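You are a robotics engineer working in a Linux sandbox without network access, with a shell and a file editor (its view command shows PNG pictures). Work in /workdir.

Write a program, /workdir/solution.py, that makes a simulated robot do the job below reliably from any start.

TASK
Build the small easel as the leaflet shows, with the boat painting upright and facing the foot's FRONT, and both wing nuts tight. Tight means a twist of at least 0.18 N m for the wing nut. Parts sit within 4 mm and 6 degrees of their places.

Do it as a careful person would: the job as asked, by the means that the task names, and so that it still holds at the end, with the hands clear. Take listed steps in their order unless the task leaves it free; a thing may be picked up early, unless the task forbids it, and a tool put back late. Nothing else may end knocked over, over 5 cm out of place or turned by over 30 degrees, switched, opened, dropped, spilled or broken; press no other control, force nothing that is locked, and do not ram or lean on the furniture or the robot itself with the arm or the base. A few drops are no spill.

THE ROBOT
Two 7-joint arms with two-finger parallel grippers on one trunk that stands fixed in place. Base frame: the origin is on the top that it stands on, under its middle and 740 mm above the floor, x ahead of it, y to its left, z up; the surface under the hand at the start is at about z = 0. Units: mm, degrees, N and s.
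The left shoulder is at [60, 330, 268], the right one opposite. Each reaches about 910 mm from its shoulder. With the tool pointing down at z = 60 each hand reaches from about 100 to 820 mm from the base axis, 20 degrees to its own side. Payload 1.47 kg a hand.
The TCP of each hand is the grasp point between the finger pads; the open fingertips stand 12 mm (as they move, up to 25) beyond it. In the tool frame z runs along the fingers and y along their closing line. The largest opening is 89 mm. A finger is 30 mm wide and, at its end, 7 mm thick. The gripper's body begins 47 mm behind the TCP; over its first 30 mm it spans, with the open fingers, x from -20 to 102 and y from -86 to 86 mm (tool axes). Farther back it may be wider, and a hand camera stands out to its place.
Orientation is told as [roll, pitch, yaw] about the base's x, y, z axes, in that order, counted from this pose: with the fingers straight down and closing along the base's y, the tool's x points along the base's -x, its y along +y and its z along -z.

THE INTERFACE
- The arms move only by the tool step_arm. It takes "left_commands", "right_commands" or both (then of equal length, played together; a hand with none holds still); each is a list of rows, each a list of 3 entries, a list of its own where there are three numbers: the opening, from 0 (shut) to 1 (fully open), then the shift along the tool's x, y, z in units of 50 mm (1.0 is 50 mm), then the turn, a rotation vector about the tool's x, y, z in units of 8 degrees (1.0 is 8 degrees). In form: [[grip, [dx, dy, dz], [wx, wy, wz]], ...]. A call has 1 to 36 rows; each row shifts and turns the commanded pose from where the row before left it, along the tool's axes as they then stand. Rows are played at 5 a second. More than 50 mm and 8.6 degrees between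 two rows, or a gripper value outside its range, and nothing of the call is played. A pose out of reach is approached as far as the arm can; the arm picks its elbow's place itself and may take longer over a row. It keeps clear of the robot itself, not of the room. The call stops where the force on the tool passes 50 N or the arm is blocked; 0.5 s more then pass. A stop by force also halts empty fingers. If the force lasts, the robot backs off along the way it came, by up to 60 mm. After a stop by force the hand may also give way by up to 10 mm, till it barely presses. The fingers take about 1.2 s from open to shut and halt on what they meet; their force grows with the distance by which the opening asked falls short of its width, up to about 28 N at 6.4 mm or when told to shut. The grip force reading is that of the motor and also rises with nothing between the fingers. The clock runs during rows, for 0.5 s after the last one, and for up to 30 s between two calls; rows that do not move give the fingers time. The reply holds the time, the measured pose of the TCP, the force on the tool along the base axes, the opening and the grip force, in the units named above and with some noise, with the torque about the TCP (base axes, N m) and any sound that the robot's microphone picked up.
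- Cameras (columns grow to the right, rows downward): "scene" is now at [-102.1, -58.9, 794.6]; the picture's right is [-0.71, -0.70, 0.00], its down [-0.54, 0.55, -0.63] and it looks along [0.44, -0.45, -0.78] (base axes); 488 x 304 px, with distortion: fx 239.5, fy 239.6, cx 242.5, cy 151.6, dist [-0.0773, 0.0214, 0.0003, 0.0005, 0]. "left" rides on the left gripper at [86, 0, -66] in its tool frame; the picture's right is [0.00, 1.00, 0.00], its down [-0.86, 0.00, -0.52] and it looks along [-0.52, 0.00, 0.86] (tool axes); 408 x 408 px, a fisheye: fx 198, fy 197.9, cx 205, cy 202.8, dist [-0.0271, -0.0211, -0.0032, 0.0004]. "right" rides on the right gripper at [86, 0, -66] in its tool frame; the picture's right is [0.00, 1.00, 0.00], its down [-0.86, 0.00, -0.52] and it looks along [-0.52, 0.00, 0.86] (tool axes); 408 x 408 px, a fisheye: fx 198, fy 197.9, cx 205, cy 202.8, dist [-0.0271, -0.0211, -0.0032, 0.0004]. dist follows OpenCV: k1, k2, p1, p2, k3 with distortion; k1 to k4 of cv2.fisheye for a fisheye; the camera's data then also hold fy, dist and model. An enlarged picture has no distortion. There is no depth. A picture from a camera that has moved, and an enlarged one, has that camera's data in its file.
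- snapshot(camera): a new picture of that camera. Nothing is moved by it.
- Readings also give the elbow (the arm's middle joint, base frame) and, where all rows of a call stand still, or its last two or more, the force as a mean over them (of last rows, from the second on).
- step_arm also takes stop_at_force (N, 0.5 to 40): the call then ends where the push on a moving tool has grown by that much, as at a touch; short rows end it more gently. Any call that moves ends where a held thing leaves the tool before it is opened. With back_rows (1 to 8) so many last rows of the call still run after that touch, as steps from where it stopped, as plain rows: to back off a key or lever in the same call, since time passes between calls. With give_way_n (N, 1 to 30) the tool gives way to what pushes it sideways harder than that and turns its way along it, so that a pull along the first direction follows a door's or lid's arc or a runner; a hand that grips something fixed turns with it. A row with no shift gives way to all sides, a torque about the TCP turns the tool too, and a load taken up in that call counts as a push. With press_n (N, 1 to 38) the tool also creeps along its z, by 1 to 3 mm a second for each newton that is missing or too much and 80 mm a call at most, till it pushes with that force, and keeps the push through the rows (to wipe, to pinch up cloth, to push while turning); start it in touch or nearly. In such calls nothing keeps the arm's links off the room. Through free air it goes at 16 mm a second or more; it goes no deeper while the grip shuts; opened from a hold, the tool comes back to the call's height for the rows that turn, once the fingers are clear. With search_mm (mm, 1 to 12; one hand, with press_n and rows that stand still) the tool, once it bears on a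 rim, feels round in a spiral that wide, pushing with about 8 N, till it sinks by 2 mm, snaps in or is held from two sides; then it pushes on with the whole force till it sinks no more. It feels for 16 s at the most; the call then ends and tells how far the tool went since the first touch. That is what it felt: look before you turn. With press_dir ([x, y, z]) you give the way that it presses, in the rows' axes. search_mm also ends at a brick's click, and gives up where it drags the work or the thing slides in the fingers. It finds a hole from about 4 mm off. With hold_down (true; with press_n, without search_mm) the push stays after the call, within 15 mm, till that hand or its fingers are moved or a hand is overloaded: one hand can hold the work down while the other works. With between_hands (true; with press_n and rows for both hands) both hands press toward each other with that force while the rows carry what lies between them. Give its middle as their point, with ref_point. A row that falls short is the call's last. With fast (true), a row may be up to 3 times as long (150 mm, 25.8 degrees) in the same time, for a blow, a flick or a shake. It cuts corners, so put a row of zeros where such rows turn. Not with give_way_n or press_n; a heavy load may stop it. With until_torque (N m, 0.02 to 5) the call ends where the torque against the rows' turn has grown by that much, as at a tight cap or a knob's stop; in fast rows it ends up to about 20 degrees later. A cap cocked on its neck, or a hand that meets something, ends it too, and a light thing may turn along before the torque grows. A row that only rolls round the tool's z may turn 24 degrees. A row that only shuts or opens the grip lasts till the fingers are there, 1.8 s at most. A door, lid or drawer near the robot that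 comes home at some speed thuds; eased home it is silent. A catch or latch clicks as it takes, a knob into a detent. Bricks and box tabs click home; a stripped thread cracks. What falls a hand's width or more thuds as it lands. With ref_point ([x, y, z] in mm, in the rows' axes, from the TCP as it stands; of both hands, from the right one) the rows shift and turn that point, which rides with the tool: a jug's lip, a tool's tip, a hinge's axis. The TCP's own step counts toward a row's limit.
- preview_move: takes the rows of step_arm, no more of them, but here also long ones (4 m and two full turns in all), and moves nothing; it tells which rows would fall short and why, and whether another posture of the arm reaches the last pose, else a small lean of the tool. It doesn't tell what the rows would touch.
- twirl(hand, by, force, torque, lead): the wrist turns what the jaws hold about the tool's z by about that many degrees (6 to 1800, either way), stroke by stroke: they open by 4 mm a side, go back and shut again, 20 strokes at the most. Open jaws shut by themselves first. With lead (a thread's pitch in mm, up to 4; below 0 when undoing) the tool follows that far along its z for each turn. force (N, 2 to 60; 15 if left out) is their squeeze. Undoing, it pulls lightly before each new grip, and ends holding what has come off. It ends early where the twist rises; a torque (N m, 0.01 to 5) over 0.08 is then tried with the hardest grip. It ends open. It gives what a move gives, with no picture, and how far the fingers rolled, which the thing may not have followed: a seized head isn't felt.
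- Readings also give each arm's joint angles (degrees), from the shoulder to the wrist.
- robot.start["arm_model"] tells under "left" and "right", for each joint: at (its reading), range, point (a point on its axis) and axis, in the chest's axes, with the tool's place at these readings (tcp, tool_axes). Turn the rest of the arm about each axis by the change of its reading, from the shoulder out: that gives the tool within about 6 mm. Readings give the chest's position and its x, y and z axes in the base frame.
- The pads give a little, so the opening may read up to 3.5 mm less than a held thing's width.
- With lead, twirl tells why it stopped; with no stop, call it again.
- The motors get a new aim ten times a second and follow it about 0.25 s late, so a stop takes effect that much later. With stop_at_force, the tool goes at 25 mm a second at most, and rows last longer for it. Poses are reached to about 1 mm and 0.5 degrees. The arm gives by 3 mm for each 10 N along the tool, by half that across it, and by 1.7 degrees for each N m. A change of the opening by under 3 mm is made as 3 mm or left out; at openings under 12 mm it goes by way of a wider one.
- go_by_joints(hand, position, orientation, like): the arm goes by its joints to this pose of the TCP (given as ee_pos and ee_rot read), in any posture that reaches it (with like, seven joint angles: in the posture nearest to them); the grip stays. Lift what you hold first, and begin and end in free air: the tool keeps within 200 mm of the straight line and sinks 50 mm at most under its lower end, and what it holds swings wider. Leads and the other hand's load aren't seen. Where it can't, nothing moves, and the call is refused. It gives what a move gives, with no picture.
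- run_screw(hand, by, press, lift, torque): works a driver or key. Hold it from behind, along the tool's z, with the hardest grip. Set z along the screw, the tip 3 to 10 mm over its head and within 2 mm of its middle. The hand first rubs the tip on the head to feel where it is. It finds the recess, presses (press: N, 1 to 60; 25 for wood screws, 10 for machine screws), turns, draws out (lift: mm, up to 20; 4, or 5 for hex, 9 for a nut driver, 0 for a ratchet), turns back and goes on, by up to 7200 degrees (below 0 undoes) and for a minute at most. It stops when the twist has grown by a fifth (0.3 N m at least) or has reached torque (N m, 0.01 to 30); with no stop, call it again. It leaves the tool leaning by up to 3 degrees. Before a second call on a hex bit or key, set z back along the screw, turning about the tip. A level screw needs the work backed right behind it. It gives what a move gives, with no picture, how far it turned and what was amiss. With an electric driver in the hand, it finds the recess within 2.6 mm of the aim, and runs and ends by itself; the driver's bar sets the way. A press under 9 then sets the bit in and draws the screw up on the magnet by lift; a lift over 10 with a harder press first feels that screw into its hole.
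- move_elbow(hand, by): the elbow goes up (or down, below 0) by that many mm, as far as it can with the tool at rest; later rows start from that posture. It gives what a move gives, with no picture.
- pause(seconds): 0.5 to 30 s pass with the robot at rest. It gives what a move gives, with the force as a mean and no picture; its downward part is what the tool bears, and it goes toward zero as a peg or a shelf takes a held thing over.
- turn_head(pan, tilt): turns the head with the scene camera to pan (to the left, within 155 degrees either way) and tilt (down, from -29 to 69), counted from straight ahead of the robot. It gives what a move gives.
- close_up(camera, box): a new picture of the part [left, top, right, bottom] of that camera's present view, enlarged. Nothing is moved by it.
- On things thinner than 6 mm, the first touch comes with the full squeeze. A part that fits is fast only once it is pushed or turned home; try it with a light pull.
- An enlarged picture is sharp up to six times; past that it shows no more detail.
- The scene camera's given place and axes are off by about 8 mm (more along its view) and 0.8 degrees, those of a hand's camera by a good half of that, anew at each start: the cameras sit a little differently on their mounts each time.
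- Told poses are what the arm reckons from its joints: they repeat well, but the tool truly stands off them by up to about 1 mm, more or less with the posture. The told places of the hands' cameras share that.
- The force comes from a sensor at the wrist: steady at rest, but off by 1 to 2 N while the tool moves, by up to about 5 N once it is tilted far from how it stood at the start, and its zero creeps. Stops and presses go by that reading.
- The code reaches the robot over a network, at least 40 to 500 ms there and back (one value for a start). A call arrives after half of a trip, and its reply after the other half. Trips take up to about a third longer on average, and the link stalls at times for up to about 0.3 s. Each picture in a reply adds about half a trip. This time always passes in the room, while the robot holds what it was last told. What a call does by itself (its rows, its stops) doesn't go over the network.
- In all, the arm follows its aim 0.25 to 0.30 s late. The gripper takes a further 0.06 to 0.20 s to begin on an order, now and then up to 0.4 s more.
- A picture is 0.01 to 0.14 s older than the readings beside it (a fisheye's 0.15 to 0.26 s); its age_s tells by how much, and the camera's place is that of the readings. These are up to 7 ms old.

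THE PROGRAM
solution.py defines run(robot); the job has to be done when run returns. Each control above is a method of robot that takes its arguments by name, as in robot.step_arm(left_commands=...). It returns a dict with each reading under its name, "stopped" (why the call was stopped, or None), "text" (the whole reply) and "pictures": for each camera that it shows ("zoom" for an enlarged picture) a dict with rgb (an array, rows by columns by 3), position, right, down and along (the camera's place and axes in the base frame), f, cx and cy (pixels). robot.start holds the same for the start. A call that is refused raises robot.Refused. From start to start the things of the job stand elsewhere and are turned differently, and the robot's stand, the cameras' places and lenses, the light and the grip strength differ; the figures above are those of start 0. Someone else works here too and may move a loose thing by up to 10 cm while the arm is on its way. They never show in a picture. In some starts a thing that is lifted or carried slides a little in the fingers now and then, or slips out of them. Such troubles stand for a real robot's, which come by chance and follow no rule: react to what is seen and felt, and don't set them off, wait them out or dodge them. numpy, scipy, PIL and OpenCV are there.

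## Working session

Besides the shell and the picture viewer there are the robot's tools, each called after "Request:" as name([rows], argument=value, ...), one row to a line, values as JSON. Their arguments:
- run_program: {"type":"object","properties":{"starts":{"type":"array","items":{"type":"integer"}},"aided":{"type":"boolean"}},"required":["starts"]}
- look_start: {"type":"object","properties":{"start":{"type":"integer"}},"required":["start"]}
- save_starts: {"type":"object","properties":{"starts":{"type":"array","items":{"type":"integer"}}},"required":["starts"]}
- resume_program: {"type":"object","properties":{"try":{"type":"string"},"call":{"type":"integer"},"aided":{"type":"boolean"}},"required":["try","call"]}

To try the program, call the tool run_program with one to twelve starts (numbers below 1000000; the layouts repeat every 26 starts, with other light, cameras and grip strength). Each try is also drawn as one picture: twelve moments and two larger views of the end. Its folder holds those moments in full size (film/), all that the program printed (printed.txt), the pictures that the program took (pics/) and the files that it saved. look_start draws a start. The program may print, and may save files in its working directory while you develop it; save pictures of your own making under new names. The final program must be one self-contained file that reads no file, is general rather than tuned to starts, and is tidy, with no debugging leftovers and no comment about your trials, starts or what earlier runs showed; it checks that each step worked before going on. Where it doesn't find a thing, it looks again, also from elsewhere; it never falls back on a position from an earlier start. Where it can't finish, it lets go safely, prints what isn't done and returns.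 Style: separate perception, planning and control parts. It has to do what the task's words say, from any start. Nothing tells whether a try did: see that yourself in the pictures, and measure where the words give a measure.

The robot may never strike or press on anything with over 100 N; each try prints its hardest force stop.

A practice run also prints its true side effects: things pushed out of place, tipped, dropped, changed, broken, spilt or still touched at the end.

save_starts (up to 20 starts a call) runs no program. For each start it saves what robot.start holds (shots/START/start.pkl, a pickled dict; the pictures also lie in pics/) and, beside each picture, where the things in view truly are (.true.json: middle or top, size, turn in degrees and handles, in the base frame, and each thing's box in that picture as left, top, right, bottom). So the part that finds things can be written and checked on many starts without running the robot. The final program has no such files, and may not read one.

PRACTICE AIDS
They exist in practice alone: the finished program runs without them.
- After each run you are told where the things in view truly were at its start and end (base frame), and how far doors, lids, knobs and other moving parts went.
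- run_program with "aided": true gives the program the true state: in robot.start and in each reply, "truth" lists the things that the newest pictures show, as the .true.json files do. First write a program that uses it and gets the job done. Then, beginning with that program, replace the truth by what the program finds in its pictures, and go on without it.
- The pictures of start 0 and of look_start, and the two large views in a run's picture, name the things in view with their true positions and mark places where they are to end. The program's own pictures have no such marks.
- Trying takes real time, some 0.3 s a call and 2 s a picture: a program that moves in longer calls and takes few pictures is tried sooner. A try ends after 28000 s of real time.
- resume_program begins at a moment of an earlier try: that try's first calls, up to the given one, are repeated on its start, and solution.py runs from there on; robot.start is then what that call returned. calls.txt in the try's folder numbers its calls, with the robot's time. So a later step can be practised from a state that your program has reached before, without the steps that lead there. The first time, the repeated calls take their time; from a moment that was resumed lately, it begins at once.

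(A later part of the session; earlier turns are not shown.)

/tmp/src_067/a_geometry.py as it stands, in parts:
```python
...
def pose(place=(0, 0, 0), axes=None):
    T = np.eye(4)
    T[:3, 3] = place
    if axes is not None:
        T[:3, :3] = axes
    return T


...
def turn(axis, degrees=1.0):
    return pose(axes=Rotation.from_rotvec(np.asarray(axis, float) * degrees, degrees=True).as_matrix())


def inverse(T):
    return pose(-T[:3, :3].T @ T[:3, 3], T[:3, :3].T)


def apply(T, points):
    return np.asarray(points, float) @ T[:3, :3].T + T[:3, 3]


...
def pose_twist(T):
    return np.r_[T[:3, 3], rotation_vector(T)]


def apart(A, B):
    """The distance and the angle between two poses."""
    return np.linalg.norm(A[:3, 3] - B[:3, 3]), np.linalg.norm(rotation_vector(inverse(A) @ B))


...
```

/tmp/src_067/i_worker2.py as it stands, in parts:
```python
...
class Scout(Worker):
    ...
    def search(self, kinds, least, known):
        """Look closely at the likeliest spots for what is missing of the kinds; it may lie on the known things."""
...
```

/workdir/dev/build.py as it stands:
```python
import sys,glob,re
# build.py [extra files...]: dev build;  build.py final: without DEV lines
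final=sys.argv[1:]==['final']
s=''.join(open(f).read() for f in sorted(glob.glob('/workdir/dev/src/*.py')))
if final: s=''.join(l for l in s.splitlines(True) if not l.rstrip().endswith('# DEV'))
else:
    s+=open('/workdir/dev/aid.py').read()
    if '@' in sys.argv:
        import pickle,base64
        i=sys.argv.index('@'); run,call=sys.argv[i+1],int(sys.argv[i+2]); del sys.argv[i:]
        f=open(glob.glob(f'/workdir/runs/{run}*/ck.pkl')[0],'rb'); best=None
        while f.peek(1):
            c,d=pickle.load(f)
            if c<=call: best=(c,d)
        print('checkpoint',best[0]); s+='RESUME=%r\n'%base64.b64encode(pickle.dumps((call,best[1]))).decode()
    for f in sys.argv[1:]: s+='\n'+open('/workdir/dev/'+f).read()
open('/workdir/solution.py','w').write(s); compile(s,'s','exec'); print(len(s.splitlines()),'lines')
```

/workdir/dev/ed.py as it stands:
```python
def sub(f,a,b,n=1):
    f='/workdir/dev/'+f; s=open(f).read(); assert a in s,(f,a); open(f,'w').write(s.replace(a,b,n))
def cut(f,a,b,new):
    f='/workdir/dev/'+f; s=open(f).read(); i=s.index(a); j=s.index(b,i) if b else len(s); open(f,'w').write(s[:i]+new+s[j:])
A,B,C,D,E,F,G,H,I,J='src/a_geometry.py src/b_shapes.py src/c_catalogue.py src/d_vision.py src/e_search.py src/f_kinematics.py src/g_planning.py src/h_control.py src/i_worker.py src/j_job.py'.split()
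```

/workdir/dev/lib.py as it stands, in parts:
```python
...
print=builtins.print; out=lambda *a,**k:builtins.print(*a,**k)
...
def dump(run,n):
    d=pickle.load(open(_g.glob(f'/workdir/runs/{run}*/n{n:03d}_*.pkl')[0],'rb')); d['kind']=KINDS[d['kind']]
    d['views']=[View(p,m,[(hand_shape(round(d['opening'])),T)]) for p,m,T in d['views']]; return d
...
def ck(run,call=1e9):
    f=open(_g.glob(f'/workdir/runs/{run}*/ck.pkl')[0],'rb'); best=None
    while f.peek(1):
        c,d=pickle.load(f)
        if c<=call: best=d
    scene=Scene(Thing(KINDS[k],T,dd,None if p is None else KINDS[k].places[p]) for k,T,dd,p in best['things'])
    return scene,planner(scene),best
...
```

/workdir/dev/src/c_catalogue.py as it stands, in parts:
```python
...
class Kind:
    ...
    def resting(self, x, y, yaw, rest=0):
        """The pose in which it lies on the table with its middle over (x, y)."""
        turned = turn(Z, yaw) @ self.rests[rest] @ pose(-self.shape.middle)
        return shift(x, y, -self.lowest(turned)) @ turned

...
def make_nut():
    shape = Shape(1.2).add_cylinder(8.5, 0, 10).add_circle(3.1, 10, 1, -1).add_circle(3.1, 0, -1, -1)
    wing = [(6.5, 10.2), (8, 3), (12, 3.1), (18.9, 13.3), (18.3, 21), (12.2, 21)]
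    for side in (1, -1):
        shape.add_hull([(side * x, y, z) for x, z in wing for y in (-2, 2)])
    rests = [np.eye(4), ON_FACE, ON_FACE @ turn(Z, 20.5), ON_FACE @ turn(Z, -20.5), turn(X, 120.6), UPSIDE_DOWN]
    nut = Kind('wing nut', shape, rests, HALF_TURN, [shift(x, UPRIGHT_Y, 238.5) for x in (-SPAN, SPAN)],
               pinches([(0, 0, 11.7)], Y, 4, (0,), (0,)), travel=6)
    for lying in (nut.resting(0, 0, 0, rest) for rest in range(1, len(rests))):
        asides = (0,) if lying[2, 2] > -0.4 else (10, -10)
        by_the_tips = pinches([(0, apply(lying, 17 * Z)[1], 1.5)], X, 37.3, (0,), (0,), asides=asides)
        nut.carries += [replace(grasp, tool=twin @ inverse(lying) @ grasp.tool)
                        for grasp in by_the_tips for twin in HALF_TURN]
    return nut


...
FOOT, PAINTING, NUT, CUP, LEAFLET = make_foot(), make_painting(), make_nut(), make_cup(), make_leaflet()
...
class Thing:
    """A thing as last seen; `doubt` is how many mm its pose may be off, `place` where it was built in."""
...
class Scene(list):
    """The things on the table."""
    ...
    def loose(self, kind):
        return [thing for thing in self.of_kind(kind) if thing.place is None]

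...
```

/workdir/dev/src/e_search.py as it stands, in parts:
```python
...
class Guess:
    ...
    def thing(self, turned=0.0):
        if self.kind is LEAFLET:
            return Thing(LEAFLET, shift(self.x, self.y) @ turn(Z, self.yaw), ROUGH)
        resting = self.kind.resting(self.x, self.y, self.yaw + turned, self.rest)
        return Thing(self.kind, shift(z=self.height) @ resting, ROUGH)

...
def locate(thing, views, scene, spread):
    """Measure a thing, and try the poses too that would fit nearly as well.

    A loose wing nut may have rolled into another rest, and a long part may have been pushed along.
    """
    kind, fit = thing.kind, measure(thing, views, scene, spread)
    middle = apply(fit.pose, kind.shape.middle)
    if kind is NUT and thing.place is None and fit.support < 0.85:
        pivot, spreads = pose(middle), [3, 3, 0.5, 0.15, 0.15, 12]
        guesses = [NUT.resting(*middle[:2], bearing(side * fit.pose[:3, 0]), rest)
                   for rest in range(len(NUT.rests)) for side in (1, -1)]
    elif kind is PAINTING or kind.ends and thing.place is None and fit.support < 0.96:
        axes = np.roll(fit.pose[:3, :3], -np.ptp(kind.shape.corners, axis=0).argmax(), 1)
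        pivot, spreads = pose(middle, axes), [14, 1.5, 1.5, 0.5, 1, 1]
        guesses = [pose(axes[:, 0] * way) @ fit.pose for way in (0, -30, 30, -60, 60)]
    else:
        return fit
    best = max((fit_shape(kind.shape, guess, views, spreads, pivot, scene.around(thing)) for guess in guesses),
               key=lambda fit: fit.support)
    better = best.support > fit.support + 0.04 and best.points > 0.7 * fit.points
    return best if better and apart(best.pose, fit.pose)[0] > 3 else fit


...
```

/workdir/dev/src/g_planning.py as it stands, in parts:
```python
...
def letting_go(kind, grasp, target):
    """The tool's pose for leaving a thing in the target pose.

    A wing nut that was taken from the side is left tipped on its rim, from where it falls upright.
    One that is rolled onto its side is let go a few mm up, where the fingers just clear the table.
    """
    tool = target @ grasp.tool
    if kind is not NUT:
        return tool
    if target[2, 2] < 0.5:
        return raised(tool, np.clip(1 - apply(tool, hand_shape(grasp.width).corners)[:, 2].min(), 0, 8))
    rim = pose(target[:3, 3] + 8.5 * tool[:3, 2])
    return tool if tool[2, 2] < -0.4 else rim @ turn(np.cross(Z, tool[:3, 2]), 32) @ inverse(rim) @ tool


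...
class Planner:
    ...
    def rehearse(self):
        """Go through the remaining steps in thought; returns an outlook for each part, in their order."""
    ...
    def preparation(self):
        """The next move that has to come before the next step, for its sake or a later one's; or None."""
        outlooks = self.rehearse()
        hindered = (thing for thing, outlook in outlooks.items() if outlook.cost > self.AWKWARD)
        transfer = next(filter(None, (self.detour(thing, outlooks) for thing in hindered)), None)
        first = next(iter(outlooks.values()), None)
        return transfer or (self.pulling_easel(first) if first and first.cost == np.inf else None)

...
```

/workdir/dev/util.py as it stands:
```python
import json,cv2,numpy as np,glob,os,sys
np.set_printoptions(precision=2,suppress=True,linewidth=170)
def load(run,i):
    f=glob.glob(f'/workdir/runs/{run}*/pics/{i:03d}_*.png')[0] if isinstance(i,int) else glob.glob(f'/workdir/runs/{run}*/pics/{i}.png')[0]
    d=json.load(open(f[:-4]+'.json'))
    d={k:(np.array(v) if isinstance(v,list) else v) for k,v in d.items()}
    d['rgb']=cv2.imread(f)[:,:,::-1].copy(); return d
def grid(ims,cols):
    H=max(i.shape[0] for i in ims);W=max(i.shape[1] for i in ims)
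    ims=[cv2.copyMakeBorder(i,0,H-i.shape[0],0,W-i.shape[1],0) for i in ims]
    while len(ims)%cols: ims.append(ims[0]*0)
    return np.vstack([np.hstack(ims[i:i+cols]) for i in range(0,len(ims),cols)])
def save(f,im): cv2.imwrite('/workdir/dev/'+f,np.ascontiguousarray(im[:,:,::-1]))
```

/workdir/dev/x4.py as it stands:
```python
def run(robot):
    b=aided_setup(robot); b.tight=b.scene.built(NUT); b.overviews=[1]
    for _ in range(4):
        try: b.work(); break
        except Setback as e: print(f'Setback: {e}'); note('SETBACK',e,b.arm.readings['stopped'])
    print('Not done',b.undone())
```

```bash
cd /workdir/dev; grep -v "^    \|stroke\|tighten\|^final" /workdir/runs/071_start181/log.txt | cut -c1-150 | head -30; python build.py x4.py @ 067_start198 441
```

```text
[662] fallen wing nut 0.82 3 (array([262.,  13.,   7.]), array([ 0.  ,  0.86, -0.51]))
[681] move wing nut False 1.99 [ 59.   2.   0. 142.  -0.  36.  30.]
[688] sight#1 wing nut sup 0.95 n 340 [ 0.08  0.61 -0.05  0.01 -0.01  0.21]
[694] sight#2 wing nut sup 0.97 n 166 [-0.01  0.05  0.12 -0.   -0.    0.  ]
[696] closed 38.0 [0.  0.4 0. ] [-0.05  0.12  0.3   0.   -0.01  0.18]
[701] hold#3 wing nut sup 0.96 n 161 [-0.16 -0.39 -0.35 -0.05 -0.13 -0.  ]
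[705] put [-0.7   6.63  0.58 -0.03  0.15 -0.03] [-0.1 -0.2  0.2]
[710] sight#4 wing nut sup 0.99 n 238 [  0.16   7.42  -1.37 -30.6   -0.2    0.73]
[710] move wing nut False 0.29 [ 61.  16.   0. 123.  -0.  41. -30.]
[716] sight#5 wing nut sup 0.93 n 289 [ 0.72 -1.5   0.   -0.01 -0.   -0.24]
[722] sight#6 wing nut sup 1.00 n 185 [-0.01 -0.31 -0.22 -0.    0.   -0.02]
[724] closed 38.0 [-0.2  0.2  0.1] [ 0.29  0.26 -0.33 -0.    0.01  0.09]
[728] hold#7 wing nut sup 1.00 n 180 [-0.57  0.54 -0.05 -0.05  0.09  0.06]
[732] put [-0.16 -0.63  0.05 -0.09 -0.16  0.13] [-0.1  0.1  0.1]
[737] sight#8 wing nut sup 0.76 n 291 [-2.95 -1.87 -0.07  0.   -0.   -3.67]
[737] move wing nut False 2.86 [ 60.  13.   0. 128.  -0.  40. -66.]
[742] sight#9 wing nut sup 0.73 n 272 [ 0.71  0.38  0.03  0.   -0.   -4.39]
[748] sight#10 wing nut sup 0.61 n 122 [ 0.48  0.1  -0.09 -0.01 -0.01 -1.34]
[750] closed 15.5 [-0.1  0.4  0.7] [-0.06 -0.29 -0.3   0.21 -0.09 -1.31]
Setback: the wing nut is not between the fingers
[750] SETBACK the wing nut is not between the fingers None
[787] fallen wing nut 0.74 3 (array([338.,  74.,   7.]), array([ 0.  ,  0.86, -0.51]))
[805] move wing nut False 1.7 [ 54.  18.   0. 121.  -0.  42.  47.]
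[812] sight#11 wing nut sup 0.92 n 286 [-0.05  0.52  0.02 -0.    0.01  0.24]
[818] sight#12 wing nut sup 1.00 n 185 [-0.6   0.1  -0.22  0.   -0.01 -0.33]
[820] closed 38.0 [-0.4  0.3  0.1] [ 0.03  0.05  0.04 -0.2   0.1  -0.41]
[826] hold#13 wing nut sup 1.00 n 181 [-0.48  0.48  0.07 -0.02  0.02  0.01]
[830] put [-0.08 -0.58 -0.49 -0.02 -0.01 -0.02] [-0.4  0.4 -0.2]
[835] sight#14 wing nut sup 0.70 n 274 [-3.13 -0.57 -0.05 -0.   -0.   -2.92]
[835] move wing nut False 2.87 [ 57.  16.   0. 124.  -0.  41. -30.]
checkpoint 441
2940 lines
```

Request:
resume_program(try="067_start198", call=441)

```text
start 198: the program ran to its end; ended at 1491 s after 515 calls; force stops 0; side effects: none; picture: runs/072_start198/film.png
truly, at the start (base frame, mm): easel foot middle [613.0, -380.0, 22.0], turned -59.0 degrees; notched back rail middle [442.0, -113.0, 13.0], turned 27.0 degrees; easel upright middle [741.0, -461.0, 7.0], turned 137.0 degrees; dipper cup middle [646.0, -185.0, 16.0], turned -57.0 degrees; easel upright middle [800.0, -479.0, 7.0], turned 137.0 degrees; dipper cup middle [356.0, 26.0, 16.0], turned 32.0 degrees; easel ledge middle [835.0, -592.0, 11.0], turned -121.0 degrees; small boat painting middle [369.0, -319.0, 68.0], turned 139.0 degrees; canvas clamp middle [509.0, -222.0, 11.0], turned -131.0 degrees; head rail middle [246.0, -191.0, 6.0], turned 30.0 degrees; wing nut middle [442.0, -7.0, 9.0], turned 139.0 degrees; wing nut middle [355.0, -59.0, 9.0], turned -30.0 degrees; leaflet middle [443.0, -643.0, 133.0], turned 143.0 degrees; canvas holder middle [369.0, -319.0, 15.0], turned 139.0 degrees
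truly, at the end (base frame, mm): easel foot middle [615.0, -379.0, 22.0], turned -59.0 degrees; notched back rail middle [663.0, -351.0, 17.0], turned -59.0 degrees; easel upright middle [575.0, -322.0, 125.0], turned -61.0 degrees; dipper cup middle [540.0, -292.0, 58.0], turned -95.0 degrees; easel upright middle [647.0, -441.0, 125.0], turned -60.0 degrees; dipper cup middle [656.0, -487.0, 58.0], turned -26.0 degrees; easel ledge middle [600.0, -389.0, 55.0], turned -59.0 degrees; small boat painting middle [597.0, -390.0, 116.0], turned -59.0 degrees; canvas clamp middle [603.0, -386.0, 179.0], turned -59.0 degrees; head rail middle [611.0, -383.0, 227.0], turned -58.0 degrees; wing nut middle [576.0, -322.0, 243.0], turned -127.0 degrees; wing nut middle [647.0, -441.0, 243.0], turned -128.0 degrees; leaflet middle [443.0, -643.0, 133.0], turned 143.0 degrees; canvas holder middle [369.0, -319.0, 15.0], turned 139.0 degrees
[956] Not done []
```

```bash
cd /workdir/dev; python - <<'EOF'
import cv2,numpy as np
R='/workdir/runs/071_start181/'
ims=[cv2.imread(R+f)[:,-612:] for f in ('n001_sight.jpg','n004_sight.jpg','n005_sight.jpg','n008_sight.jpg','n009_sight.jpg','n010_sight.jpg','n011_sight.jpg','n014_sight.jpg')]
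ims=[cv2.resize(i,(450,450)) for i in ims]
cv2.imwrite('m.png',np.vstack([np.hstack(ims[:4]),np.hstack(ims[4:])]))
EOF
grep -v "^    \|stroke\|tighten\|^final" /workdir/runs/071_start181/log.txt | cut -c1-150 | sed -n 31,90p
```

```text
[841] sight#15 wing nut sup 0.73 n 279 [ 1.14 -0.58  0.06 -0.   -0.01 -5.56]
[847] sight#16 wing nut sup 0.66 n 131 [ 0.7  -0.25 -0.11 -0.   -0.   -0.1 ]
[849] closed 16.8 [-0.2  0.2  0.9] [ 0.04 -0.89 -0.68 -0.19 -0.1  -0.19]
Setback: the wing nut is not between the fingers
[849] SETBACK the wing nut is not between the fingers None
[881] fallen wing nut 0.74 3 (array([319.,  47.,  11.]), array([-0.,  0.,  1.]))
[897] plan wing nut 0.0 0.53 26 [ 55.  10.   0. 130.  -0.  40. -26.] [ 25.  -6.   0. 111.   0.  75. -85.]
[904] sight#17 wing nut sup 0.97 n 296 [-0.23  0.31 -0.   -0.   -0.   -0.41]
[910] sight#18 wing nut sup 1.00 n 153 [ 0.27 -0.1  -0.01 -0.01  0.    0.01]
[912] closed 4.0 [-0.8 -0.1 -0.6] [ 0.09 -0.15 -0.05 -0.2  -0.09  0.03]
[923] socket#19 upright sup 1.00 n 90 [ 1.61  0.47 -0.27 -0.1   0.23  0.13]
[925] hold#20 wing nut sup 0.94 n 66 [ 0.13  0.73  0.09  0.01 -0.05 -0.21]
[929] down [ 0.11 -0.13  0.25 -0.29  0.05  0.05] [-0.7  0.  -0.3] [-0.01 -0.12  0.02]
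[930] hold#21 wing nut sup 0.98 n 65 [ 0.05 -0.05  0.1   0.02  0.06 -0.18]
[1016] sight#22 wing nut sup 0.95 n 289 [ 1.27  0.36 -0.11 -0.    0.01 -4.86]
[1016] confirm True 1.33
[1016] plan dipper cup 1.0 1.31 59 [ 74.  26.   0. 103.   7.  80.  11.] [ 42.  21.   0. 108. -23.  74. -37.]
[1023] sight#23 dipper cup sup 0.83 n 263 [-0.71  1.36  0.25 -0.03  0.01  0.  ]
resync 1.17 0.15
[1031] sight#24 dipper cup sup 0.93 n 143 [-0.06 -0.39  0.33 -0.05  0.01  0.42]
[1033] closed 37.0 [-0.6 -0.4 -0.2] [ 0.3  -1.02  0.02  0.34  0.28  0.38]
Setback: the dipper cup is not between the fingers
[1034] SETBACK the dipper cup is not between the fingers stopped in row 4 (right hand): the held thing left the tool; the commanded pose is now the me
[1063] fallen dipper cup 0.61 2 (array([148.,  86.,  16.]), array([ 0., -0.,  1.]))
[1080] plan dipper cup 1.0 1.38 59 [ 65.  16.   0. 120.  27.  65.  39.] [ 3. 49.  0. 60.  7. 99. 13.]
[1087] sight#25 dipper cup sup 0.80 n 253 [-0.61  1.28  0.35 -0.01  0.03 -0.6 ]
[1093] sight#26 dipper cup sup 0.91 n 141 [-0.63 -0.12 -0.19 -0.03  0.02 -0.34]
[1095] closed 36.3 [-0.4 -0.5  0.2] [ 0.51 -0.47 -0.75 -0.4   0.15 -0.24]
Setback: the arm was stopped on its way: stopped (right hand): the held thing left the tool; the commanded pose is now the measured one
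[1098] SETBACK the arm was stopped on its way: stopped (right hand): the held thing left the tool; the commanded pose is now the measured one stopped 
Not done ['the dipper cup is not fitted', 'the dipper cup is not fitted']
```

View /workdir/dev/m.png

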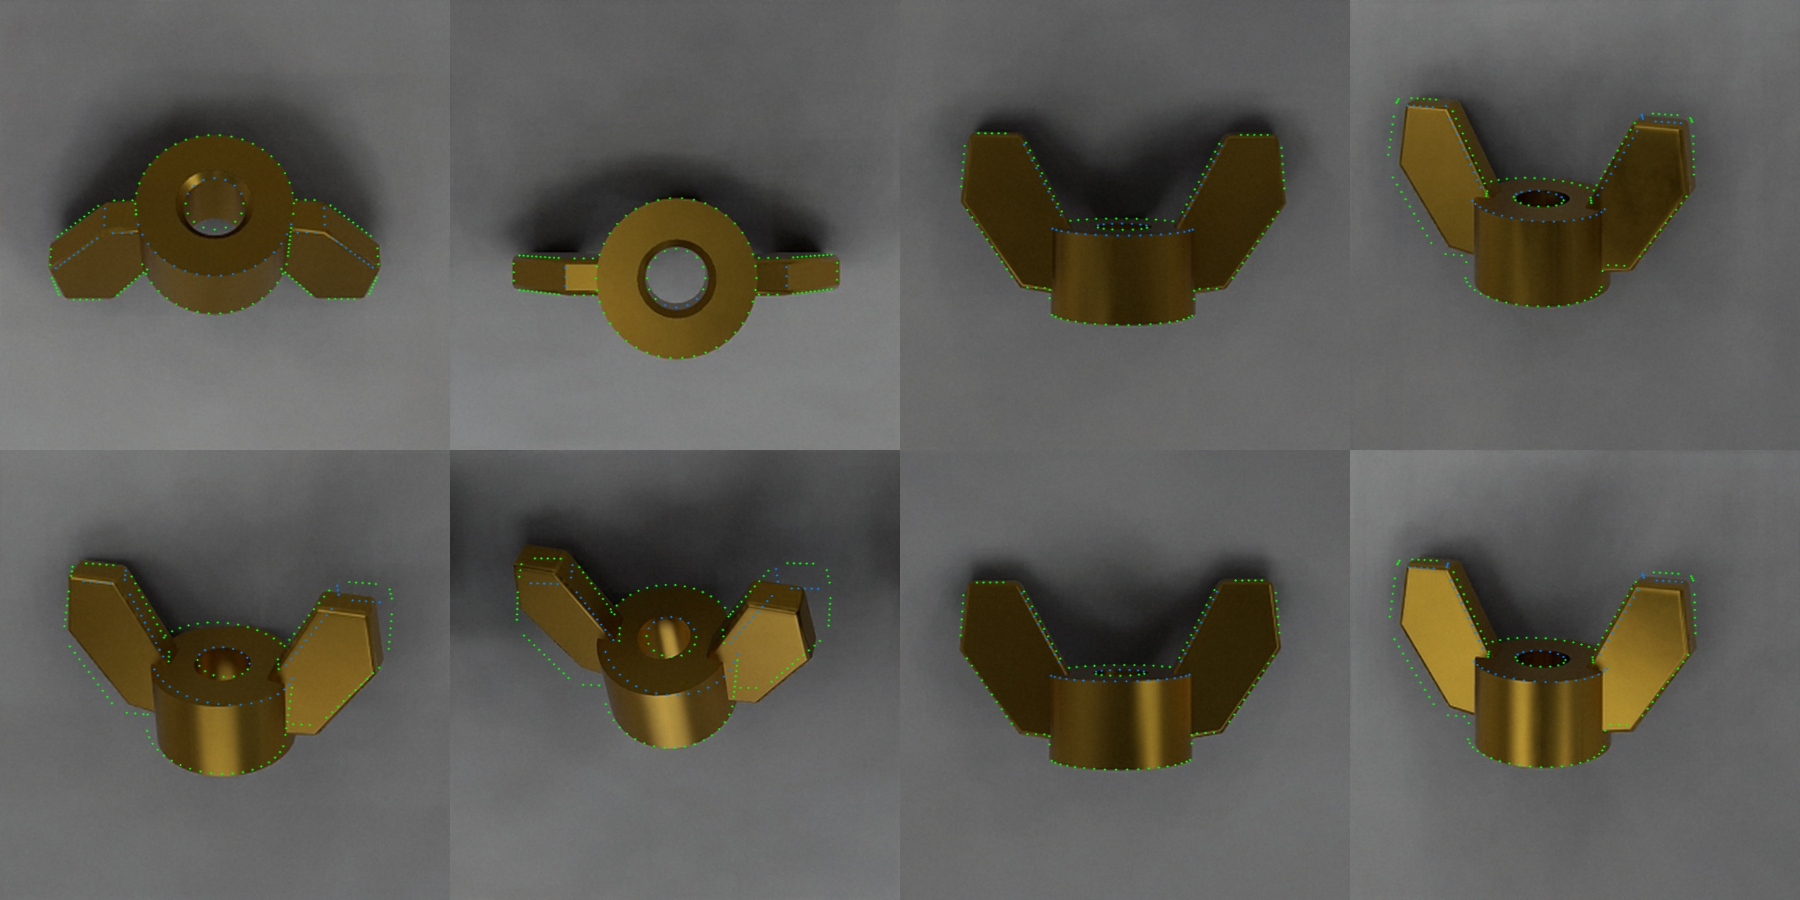

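```bash
cd /workdir/dev; cat > /tmp/e1.py <<'EOF'
import sys; sys.path.insert(0,'/workdir/dev')
from ed import *
sub(E,"better and apart(best.pose, fit.pose)[0] > 3","better and max(apart(best.pose, fit.pose)) > 3")
sub(G,".corners)[:, 2].min(), 0, 8))",".corners)[:, 2].min(), 0, 5))")
sub(C,"apply(lying, 17 * Z)[1], 1.5)]","apply(lying, 17 * Z)[1], 1)]")
EOF
python /tmp/e1.py; cat > t1.py <<'EOF'
from lib import *
for run,n in (('071_start181',8),('071_start181',9),('071_start181',10),('071_start181',14),('071_start181',15),('071_start181',16),('070_start202',4)):
    d=dump(run,n)
    th=Thing(NUT,d['guess'],4.0); t0=time.time(); f=locate(th,d['views'],Scene([th]),8)
    print(run,n,round(f.support,2),f.points,d['guess'][2,:3].round(2),f.pose[2,:3].round(2),np.round(apart(f.pose,d['fit']),1),round(time.time()-t0,1))
scene,pl,d=ck('067_start181',680); pl.ground=d['table']
nut=min(scene.loose(NUT),key=lambda t:t.pose[2,2])
for first in (nut.pose,NUT.resting(438,38,143,5),NUT.resting(300,50,80,2)@turn(Z,180),NUT.resting(300,50,170,1)):
    nut.pose=first
    for _ in range(4):
        t0=time.time(); tr=pl.preparation()
        if tr is None: print('none',round(time.time()-t0,1), [round(o.cost,1) for o in pl.rehearse().values()]); break
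        tool=letting_go(NUT,tr.grasp,tr.target)
        print(tr.thing.kind.name,tr.thing.pose[2,:3].round(2),'->',tr.target[2,:3].round(2),tr.target[:3,3].round(),'grasp',tr.grasp.tool[:3,3].round(),'cost %.1f'%tr.cost,'drop %.1f'%(tool-tr.target@tr.grasp.tool)[2,3],'lean',tool[2,2].round(2),round(time.time()-t0,1))
        tr.thing.pose=tr.target
EOF
python t1.py; python build.py x4.py @ 067_start181 630
```

```text
071_start181 8 0.98 350 [0. 1. 0.] [-0.35  0.94 -0.  ] [ 1.2 20.9] 1.0
071_start181 9 0.95 350 [-0.  1. -0.] [-0.35  0.94 -0.  ] [ 1.3 22.3] 1.0
071_start181 10 0.99 198 [-0.  1.  0.] [-0.35  0.94  0.  ] [ 0.8 22.9] 0.6
071_start181 14 0.9 328 [0. 1. 0.] [-0.35  0.94  0.  ] [ 0.9 20.8] 1.0
071_start181 15 0.95 354 [-0.  1. -0.] [-0.35  0.94 -0.  ] [ 1.4 22.4] 1.0
071_start181 16 1.0 199 [-0.  1. -0.] [-0.35  0.94 -0.  ] [ 0.8 22.6] 0.7
070_start202 4 0.89 344 [ 0.    0.86 -0.51] [0.35 0.94 0.  ] [0. 0.] 1.0
wing nut [ 0.    0.86 -0.51] -> [0. 1. 0.] [300.  86.   8.] grasp [ 0. 23. 15.] cost 1.2 drop 0.0 lean -0.86 6.5
wing nut [0. 1. 0.] -> [0. 0. 1.] [425.  50.   0.] grasp [ 0. 17. 17.] cost 4.5 drop 10.7 lean -0.53 9.0
none 6.5 [np.float64(0.6), np.float64(1.4), np.float64(1.6)]
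wing nut [ 0.  0. -1.] -> [ 0.    0.86 -0.51] [400.   9.  12.] grasp [ 0. 10. -4.] cost 4.0 drop 3.9 lean -0.51 6.3
wing nut [ 0.    0.86 -0.51] -> [0. 1. 0.] [393.   8.   8.] grasp [ 0. 23. 15.] cost 1.0 drop 0.0 lean -0.86 6.5
wing nut [0. 1. 0.] -> [0. 0. 1.] [400.   0.   0.] grasp [ 0. 17. 17.] cost 2.6 drop 10.7 lean -0.53 7.1
none 6.2 [np.float64(0.6), np.float64(1.4), np.float64(1.6)]
wing nut [-0.35 -0.94  0.  ] -> [0. 0. 1.] [300.  75.   0.] grasp [ -6. -16.  17.] cost 3.4 drop 10.7 lean -0.53 6.6
none 6.2 [np.float64(0.7), np.float64(1.4), np.float64(1.6)]
wing nut [0. 1. 0.] -> [0. 0. 1.] [300.  75.   0.] grasp [ 0. 17. 17.] cost 3.0 drop 10.7 lean -0.53 6.6
none 6.3 [np.float64(0.5), np.float64(1.4), np.float64(1.6)]
checkpoint 630
2940 lines
```

Request:
resume_program(try="067_start181", call=630)

```text
start 181: the program ran to its end; ended at 1678 s after 368 calls; force stops 0; side effects: none; picture: runs/073_start181/film.png
truly, at the start (base frame, mm): easel foot middle [511.0, -196.0, 22.0], turned 130.0 degrees; notched back rail middle [348.0, 20.0, 13.0], turned -141.0 degrees; easel upright middle [556.0, -348.0, 7.0], turned 134.0 degrees; dipper cup middle [148.0, 90.0, 16.0], turned -78.0 degrees; easel upright middle [664.0, -362.0, 7.0], turned 143.0 degrees; dipper cup middle [101.0, -121.0, 16.0], turned -40.0 degrees; easel ledge middle [755.0, -455.0, 11.0], turned -155.0 degrees; small boat painting middle [257.0, -143.0, 68.0], turned 147.0 degrees; canvas clamp middle [421.0, -89.0, 11.0], turned -135.0 degrees; head rail middle [401.0, -17.0, 6.0], turned -136.0 degrees; wing nut middle [306.0, 116.0, 11.0], turned -161.0 degrees; wing nut middle [253.0, 38.0, 11.0], turned -140.0 degrees; leaflet middle [382.0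, -549.0, 133.0], turned 143.0 degrees; canvas holder middle [257.0, -143.0, 15.0], turned 147.0 degrees
truly, at the end (base frame, mm): easel foot middle [509.0, -197.0, 22.0], turned 129.0 degrees; notched back rail middle [467.0, -232.0, 17.0], turned 129.0 degrees; easel upright middle [557.0, -248.0, 125.0], turned -51.0 degrees; dipper cup middle [597.0, -271.0, 58.0], turned -110.0 degrees; easel upright middle [468.0, -140.0, 125.0], turned 127.0 degrees; dipper cup middle [453.0, -95.0, 58.0], turned -24.0 degrees; easel ledge middle [523.0, -186.0, 55.0], turned 129.0 degrees; small boat painting middle [525.0, -184.0, 116.0], turned 129.0 degrees; canvas clamp middle [520.0, -188.0, 179.0], turned 129.0 degrees; head rail middle [512.0, -195.0, 227.0], turned 130.0 degrees; wing nut middle [557.0, -248.0, 243.0], turned -122.0 degrees; wing nut middle [469.0, -140.0, 243.0], turned 78.0 degrees; leaflet middle [382.0, -549.0, 133.0], turned 143.0 degrees
[724] Setback: the wing nut is not between the fingers
[998] Not done []
```

```bash
cd /workdir/dev; grep -v "^    \|stroke\|tighten\|^final" /workdir/runs/073_start181/log.txt | cut -c1-150 | head -40
```

```text
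[661] fallen wing nut 0.81 3 (array([262.,  13.,   7.]), array([ 0.  ,  0.86, -0.51]))
[680] move wing nut False 1.35 [ 61.  -1.   0. 146.  -0.  35.  32.]
[687] sight#1 wing nut sup 0.96 n 343 [ 0.03  0.46  0.    0.   -0.01  0.28]
[693] sight#2 wing nut sup 1.00 n 191 [ 0.09  0.29  0.05  0.01 -0.02  0.04]
[695] closed 38.0 [-0.2  0.   0.2] [-0.51  0.64 -0.22 -0.1  -0.03  0.1 ]
[700] hold#3 wing nut sup 1.00 n 188 [-0.28  0.33 -0.52  0.01 -0.02 -0.05]
[704] put [-0.29  0.25  0.24 -0.12 -0.15 -0.18] [ 0.   0.4 -0.2]
[709] sight#4 wing nut sup 0.94 n 352 [ 0.48 -3.73  0.02 20.12  3.8   1.4 ]
[709] move wing nut False 3.24 [ 58.  13.   0. 127.  -0.  40.  47.]
[716] sight#5 wing nut sup 0.95 n 352 [-0.08 -0.19  0.   -0.01  0.   -1.47]
[722] sight#6 wing nut sup 1.00 n 199 [-0.15  0.22 -0.15 -0.01  0.   -0.9 ]
[724] closed 15.8 [ 0.1 -0.6  7. ] [ 2.   -0.87 -4.49  0.25  0.3  -1.16]
Setback: the wing nut is not between the fingers
[724] SETBACK the wing nut is not between the fingers None
[760] fallen wing nut 0.71 3 (array([280.,  74.,  11.]), array([ 0., -0.,  1.]))
[778] plan wing nut 0.0 0.45 26 [ 61.  10.   0. 130.  -0.  41. -90.] [ 25.  -6.   0. 111.   0.  75. -85.]
[785] sight#7 wing nut sup 0.96 n 284 [ 0.51  0.41 -0.05 -0.01  0.   -0.69]
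[791] sight#8 wing nut sup 1.00 n 153 [ 0.23 -0.04 -0.03 -0.    0.01  0.14]
[793] closed 4.0 [-0.7  0.4 -0.5] [-0.22 -0.11 -0.21 -0.02 -0.01  0.1 ]
[803] socket#9 upright sup 0.98 n 90 [ 1.55  0.75  0.15 -0.11  0.22  0.11]
[805] hold#10 wing nut sup 0.95 n 70 [ 0.32  0.85  0.25  0.01  0.02 -0.22]
[809] down [-0.12 -0.93 -0.34 -0.39  0.08  0.26] [-0.8  0.2  5.2] [-0.1  -0.04  0.02]
[812] hold#11 wing nut sup 0.95 n 70 [ 0.01  0.08  0.05  0.03  0.07 -0.18]
[896] sight#12 wing nut sup 0.97 n 291 [ 0.83  0.73 -0.12 -0.   -0.   -6.02]
[896] confirm True 1.11
[896] plan dipper cup 1.0 1.33 59 [ 66.  19.   0. 116.  23.  69.  34.] [  3.  49.   0.  60.   7. 100.  12.]
[903] sight#13 dipper cup sup 0.83 n 263 [-1.05  1.32  0.23 -0.01  0.02 -0.75]
resync 1.05 0.1
resync 1.07 0.1
[913] sight#14 dipper cup sup 0.94 n 145 [-0.29  0.16  0.05 -0.02  0.01 -0.66]
[915] closed 37.0 [-0.7 -0.5 -0.3] [ 0.31 -0.01 -0.89 -0.32  0.15 -0.6 ]
[928] socket#15 ledge sup 0.98 n 380 [-0.29  0.65  0.47 -0.01 -0.02  0.06]
[930] SLID#16 dipper cup sup 0.86 n 130 [-0.3   0.24 -0.16 -0.53 -0.41 -0.01]
[934] down [-0.22 -0.7  -0.06 -0.14  0.15  0.22] [-0.8 -0.4  0.1] [ 0.05 -0.07 -0.07]
[935] hold#17 dipper cup sup 0.77 n 120 [ 0.33 -0.03 -0.1  -0.07 -0.12  0.  ]
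[940] sight#18 dipper cup sup 0.85 n 185 [ 1.11  0.4  -0.04  0.01  0.   -0.04]
[940] confirm True 1.18
[940] plan dipper cup 1.0 1.58 59 [ 73. -10.   0. 151.   5.  70.   7.] [ 43.  21.   0. 108. -23.  74. -37.]
[949] sight#19 dipper cup sup 0.91 n 279 [-0.6   1.2   0.34 -0.04  0.02  0.56]
[955] sight#20 dipper cup sup 0.94 n 142 [-0.28 -0.28  0.53 -0.03 -0.01  0.98]
```

```bash
cd /workdir/dev; cat > t1.py <<'EOF'
from lib import *
import glob,re
for f in sorted(glob.glob('/workdir/runs/0[4-7]*/log.txt')):
    L=open(f).read().splitlines(); run=f.split('/')[-2]
    for i,l in enumerate(L):
        if 'move wing nut' in l:
            c=next((m for m in L[i+1:i+9] if '] closed' in m or 'SETBACK' in m),'')
            if 'closed' not in c: continue
            try:
                scene,pl,d=ck(run,int(c[1:c.index(']')])-1)
                s=[m for m in L[i+1:i+9] if 'sight#' in m][1]; D=dump(run,int(re.search(r'#(\d+)',s)[1]))
                tool=D['views'][0].blockers[0][1]; rel=pose_twist(inverse(tool)@D['fit'])
                print(run,c[:60],'up',D['fit'][2,:3].round(2),'tips',apply(inverse(tool)@D['fit'],[[18.9,0,13.3],[-18.9,0,13.3]]).round(1).ravel(),'z %.1f'%tool[2,3])
            except Exception as e: print(run,c[:60],'?')
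EOF
python t1.py
```

```text
044_start41 [554] closed 38.1 [-1.1  1.1  1.7] [ 0.34 -0.25 -0.45 -0.09  up [-0.  1.  0.] tips [ -3.8 -18.7  24.5  -4.   19.1  24.7] z 30.3
044_start41 [602] closed 15.6 [-1.1  0.8  6.5] [ 0.85  1.7  -2.7  -0.1   up [0. 1. 0.] tips [  5.3  18.8  18.    5.5 -19.   18. ] z 26.3
045_start130 [550] closed 0.0 [1.4 0.4 7.2] [ 0.8  -1.6  -5.75 -0.01  0.1 up [0. 1. 0.] tips [ -3.1 -18.8  25.   -3.3  19.   25.1] z 31.1
045_start130 [644] closed 13.3 [ 1.2 -1.1  1.6] [-0.32  2.65 -1.02  2.59  up [-0.  1. -0.] tips [ -6.2 -19.9  25.5  -1.   17.5  23.9] z 30.7
045_start130 [702] closed 11.9 [ 0.6 -0.5 -0.6] [-0.38 -0.82  0.21 -0.71  up [-0.  1. -0.] tips [ -2.7 -18.6  21.4  -5.4  19.1  21.9] z 29.0
045_start130 [761] closed 25.2 [ 0.1 -0.4  8.7] [-1.56 -2.02 -6.04  0.1   up [-0.  1.  0.] tips [  5.7  19.2  18.    5.2 -18.6  18. ] z 26.4
045_start131 [518] closed 37.8 [ 0.4 -0.4 -0.8] [ 0.25  0.35 -0.36  0.18  up [ 0.  1. -0.] tips [  4.2  18.6  21.8   4.1 -19.2  21.9] z 29.3
045_start134 [600] closed 38.2 [-0.2 -1.2  0.3] [ 0.13 -0.08 -0.23  0.25  up [-0.  1. -0.] tips [  4.4  18.9  21.8   4.3 -18.9  21.9] z 28.9
046_start136 [152] closed 37.9 [ 0.2 -0.4  0.6] [ 0.22  0.49 -0.9  -0.11  up [0. 1. 0.] tips [ -4.  -19.3  17.9  -3.9  18.5  18. ] z 26.0
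046_start136 [183] closed 37.9 [ 0.2 -0.6 -0.3] [ 1.05  0.1  -0.77 -0.2   up [0. 1. 0.] tips [ -4.7 -19.1  17.8  -4.7  18.7  18. ] z 25.9
046_start137 [150] closed 38.2 [0.3 0.2 0.2] [ 0.24 -0.06 -0.67 -0.2   0. up [-0.  1.  0.] tips [ -3.9 -18.9  17.7  -4.   18.9  17.9] z 25.9
052_start142 [152] closed 37.9 [-0.4  0.   0.4] [ 0.73 -0.44 -0.61  0.1   up [0. 1. 0.] tips [ -4.5 -18.5  17.6  -4.5  19.3  17.6] z 25.6
052_start142 [183] closed 37.7 [-0.5 -0.2  0.3] [ 0.95 -0.47 -0.24  0.1   up [0. 1. 0.] tips [ -4.6 -18.4  17.3  -4.6  19.4  17.2] z 25.3
052_start142 [245] closed 4.1 [-0.4 -0.3 -0.2] [-0.55 -0.26 -0.03  0.1  - up [-0. -0.  1.] tips [ 19.5   0.3  23.1 -18.3   0.3  23.1] z 36.1
052_start145 [177] closed 37.6 [0.5 0.3 0.3] [ 0.41 -0.64 -0.33 -0.   -0. up [0. 1. 0.] tips [ -4.1 -18.3  17.5  -4.1  19.5  17.5] z 25.6
052_start146 [133] closed 37.6 [0.3 0.  0.5] [ 0.71  0.43  0.07 -0.1  -0. up [-0.  1.  0.] tips [ -4.3 -19.3  16.9  -4.6  18.5  17. ] z 25.0
052_start146 [163] closed 37.6 [ 0.  -0.1  0.6] [ 0.31 -0.58 -0.13  0.1   up [0. 1. 0.] tips [ -4.1 -18.2  17.3  -4.1  19.6  17.2] z 25.3
052_start147 [144] closed 38.1 [ 0.  -0.2 -0.1] [-0.1  -0.45 -0.26  0.31  up [-0.  1.  0.] tips [ -3.6 -18.4  17.5  -3.6  19.4  17.3] z 25.5
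052_start156 [144] closed 38.0 [0.  0.2 0.6] [ 0.43 -0.02 -0.27 -0.1  -0. up [-0.  1.  0.] tips [ -4.3 -18.9  17.4  -4.   18.9  17.4] z 25.5
056_start0 [275] closed 38.1 [-0.1  0.3  0.5] [ 0.86  0.26 -0.47 -0.1   up [-0.  1.  0.] tips [ -4.5 -19.2  17.6  -4.5  18.6  17.6] z 25.7
058_start157 [126] closed 37.4 [0.2 0.2 0.3] [ 0.7   0.24 -0.34  0.01 -0. up [-0.  1.  0.] tips [ -4.3 -19.1  17.5  -4.6  18.7  17.5] z 25.7
059_start160 [182] closed 37.6 [-0.5 -0.3  0.3] [ 0.54 -0.36 -0.23 -0.    up [0. 1. 0.] tips [ -4.2 -18.6  17.4  -4.3  19.2  17.4] z 25.8
059_start162 [151] closed 38.0 [0.3 0.1 0.7] [-0.3  -0.03 -0.55 -0.1   0. up [-0.  1.  0.] tips [ -3.4 -19.   17.6  -3.6  18.8  17.7] z 25.8
059_start162 [182] closed 37.6 [0.5 0.  0.4] [ 0.73 -0.18 -0.52 -0.01 -0. up [0. 1. 0.] tips [ -4.5 -18.7  17.5  -4.3  19.1  17.6] z 25.6
059_start163 [217] closed 38.1 [ 0.3 -0.1  0.4] [ 0.9   0.56 -0.58  0.21  up [-0.  1.  0.] tips [ -4.3 -19.3  17.8  -4.8  18.5  17.7] z 25.5
059_start168 [149] closed 38.0 [-0.2  0.5  0.9] [ 0.26  0.59 -0.75 -0.    up [0. 1. 0.] tips [ -3.8 -19.5  17.9  -4.   18.3  17.9] z 26.0
059_start168 [181] closed 38.0 [-1.   0.4  0.4] [ 0.67 -0.16 -0.24 -0.2   up [0. 1. 0.] tips [ -4.1 -18.3  17.3  -4.2  19.5  17.4] z 25.4
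064_start171 [228] closed 36.7 [ 0.1 -0.3  0.7] [ 0.33 -0.76 -0.3  -0.3   up [0.35 0.94 0.  ] tips [ -3.7 -17.   10.6  -4.4  18.3  24. ] z 25.5
064_start172 [124] closed 38.0 [0.4 0.7 2.4] [ 0.28 -0.51 -0.89  0.2  -0. up [0. 1. 0.] tips [ -3.5 -18.5  18.1  -3.6  19.3  18. ] z 26.2
064_start172 [154] closed 37.6 [ 0.1 -0.7  0.4] [ 0.4   0.15 -0.64 -0.    up [0. 1. 0.] tips [ -4.  -19.   17.8  -4.1  18.8  17.8] z 25.9
064_start173 [150] closed 37.4 [-0.2  0.   0. ] [ 0.63  0.18 -0.33  0.21  up [-0.  1.  0.] tips [ -4.3 -19.   17.5  -4.4  18.8  17.4] z 25.6
065_start181 [828] closed 15.8 [-0.7  0.3  4.4] [ 0.37  1.08 -3.18 -0.19  up [0.35 0.94 0.  ] tips [ -4.3 -17.4  10.8  -4.9  18.1  24. ] z 25.8
065_start182 [134] closed 37.5 [0.  0.1 0.5] [ 0.38 -0.11  0.03 -0.01  0. up [0. 1. 0.] tips [ -4.1 -18.8  17.1  -4.   19.   17.1] z 25.3
065_start183 [128] closed 38.0 [ 0.  -0.5  0.6] [ 0.22 -0.02 -0.46 -0.09  up [-0.  1.  0.] tips [ -3.9 -18.9  17.6  -3.9  18.9  17.6] z 25.9
065_start186 [188] closed 37.6 [0.4 0.8 1.8] [ 0.34  0.31 -0.38  0.2  -0. up [-0.  1.  0.] tips [ -4.  -19.   17.3  -4.3  18.8  17.1] z 25.3
065_start188 [170] closed 37.8 [-0.2 -0.1  0.1] [ 0.99  0.1  -0.55 -0.    up [0. 1. 0.] tips [ -4.8 -19.   17.6  -4.5  18.8  17.6] z 25.5
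065_start188 [199] closed 37.8 [-0.5  0.1  0.4] [ 0.77  0.07 -0.71  0.    up [-0.  1.  0.] tips [ -4.7 -18.9  17.6  -4.3  18.9  17.6] z 25.6
065_start189 [175] closed 37.4 [-0.4  0.1 -0.2] [ 0.58 -1.07 -0.29  0.1   up [-0.  1.  0.] tips [ -4.2 -17.9  17.5  -4.2  19.9  17.4] z 25.4
067_start194 [153] closed 37.6 [-0.3 -0.1  0.4] [ 0.38  0.23  0.05  0.    up [-0.  1.  0.] tips [ -4.  -19.1  17.   -4.2  18.7  17. ] z 25.0
067_start194 [183] closed 37.6 [-0.5  0.5  0.3] [ 0.26  0.07 -0.49  0.2   up [0. 1. 0.] tips [ -4.  -18.9  17.6  -4.   18.9  17.4] z 25.6
067_start197 [171] closed 37.6 [-0.1 -0.4  0.4] [ 0.22  0.11 -0.17 -0.11  up [0. 1. 0.] tips [ -3.9 -19.   17.2  -4.   18.8  17.2] z 25.4
067_start198 [135] closed 37.6 [0.2 0.1 0.8] [ 0.81 -0.24 -0.7   0.2  -0. up [ 0.  1. -0.] tips [ -4.5 -18.7  17.8  -4.6  19.1  17.7] z 25.7
067_start198 [186] closed 37.6 [0.3 0.2 0.5] [ 0.22 -0.54 -0.54 -0.   -0. up [0. 1. 0.] tips [ -3.8 -18.4  17.6  -3.8  19.4  17.6] z 25.6
067_start198 [658] closed 37.1 [ 0.5 -0.1  0.8] [-0.05 -0.06 -0.25 -0.1   up [-0.35  0.94  0.  ] tips [ -3.9 -17.7  23.9  -3.7  17.8  10.7] z 25.3
067_start199 [152] closed 37.5 [-0.1  0.1  0.9] [ 0.09  0.05 -0.33  0.11  up [-0.  1.  0.] tips [ -3.6 -18.9  17.5  -3.9  18.9  17.4] z 25.6
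069_start202 [558] closed 37.7 [0.5 1.3 0.8] [ 0.1  -0.5  -0.44  0.1  -0. up [ 0.  0. -1.] tips [-10.   19.5  18.3 -10.1 -18.3  18.3] z 25.9
070_start202 [558] closed 37.7 [0.4 1.4 0.9] [-0.34  0.56 -0.16  0.    0. up [-0. -0. -1.] tips [ -9.7 -19.5  18.1  -9.5  18.3  18.1] z 25.7
070_start202 [588] closed 16.1 [-0.7  1.9  8.9] [-1.9  -2.19 -5.41  0.2   up [0.35 0.94 0.  ] tips [ -3.5 -17.5  11.2  -3.8  18.   24.5] z 25.9
071_start181 [696] closed 38.0 [0.  0.4 0. ] [-0.05  0.12  0.3   0.   -0. up [ 0.    0.86 -0.51] tips [ -6.7  18.8  19.7  -6.9 -19.   19.7] z 25.4
071_start181 [724] closed 38.0 [-0.2  0.2  0.1] [ 0.29  0.26 -0.33 -0.    up [ 0.    0.86 -0.51] tips [-13.5 -19.1  20.3 -13.5  18.7  20.3] z 25.8
071_start181 [750] closed 15.5 [-0.1  0.4  0.7] [-0.06 -0.29 -0.3   0.21  up [-0.  1. -0.] tips [ -3.1 -18.6  17.3  -4.   19.2  17.2] z 25.6
071_start181 [820] closed 38.0 [-0.4  0.3  0.1] [ 0.03  0.05  0.04 -0.2   up [-0.    0.86 -0.51] tips [-13.1 -19.1  19.9 -13.4  18.7  20. ] z 25.4
071_start181 [849] closed 16.8 [-0.2  0.2  0.9] [ 0.04 -0.89 -0.68 -0.19  up [-0.  1. -0.] tips [ -3.6 -18.   17.4  -3.8  19.8  17.4] z 25.8
073_start181 [695] closed 38.0 [-0.2  0.   0.2] [-0.51  0.64 -0.22 -0.1   up [ 0.    0.86 -0.51] tips [ 13.7  18.2  19.6  13.7 -19.6  19.6] z 25.3
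073_start181 [724] closed 15.8 [ 0.1 -0.6  7. ] [ 2.   -0.87 -4.49  0.25  up [ 0.35  0.94 -0.  ] tips [ -3.8 -18.4  10.5  -4.5  17.1  23.7] z 25.5
```

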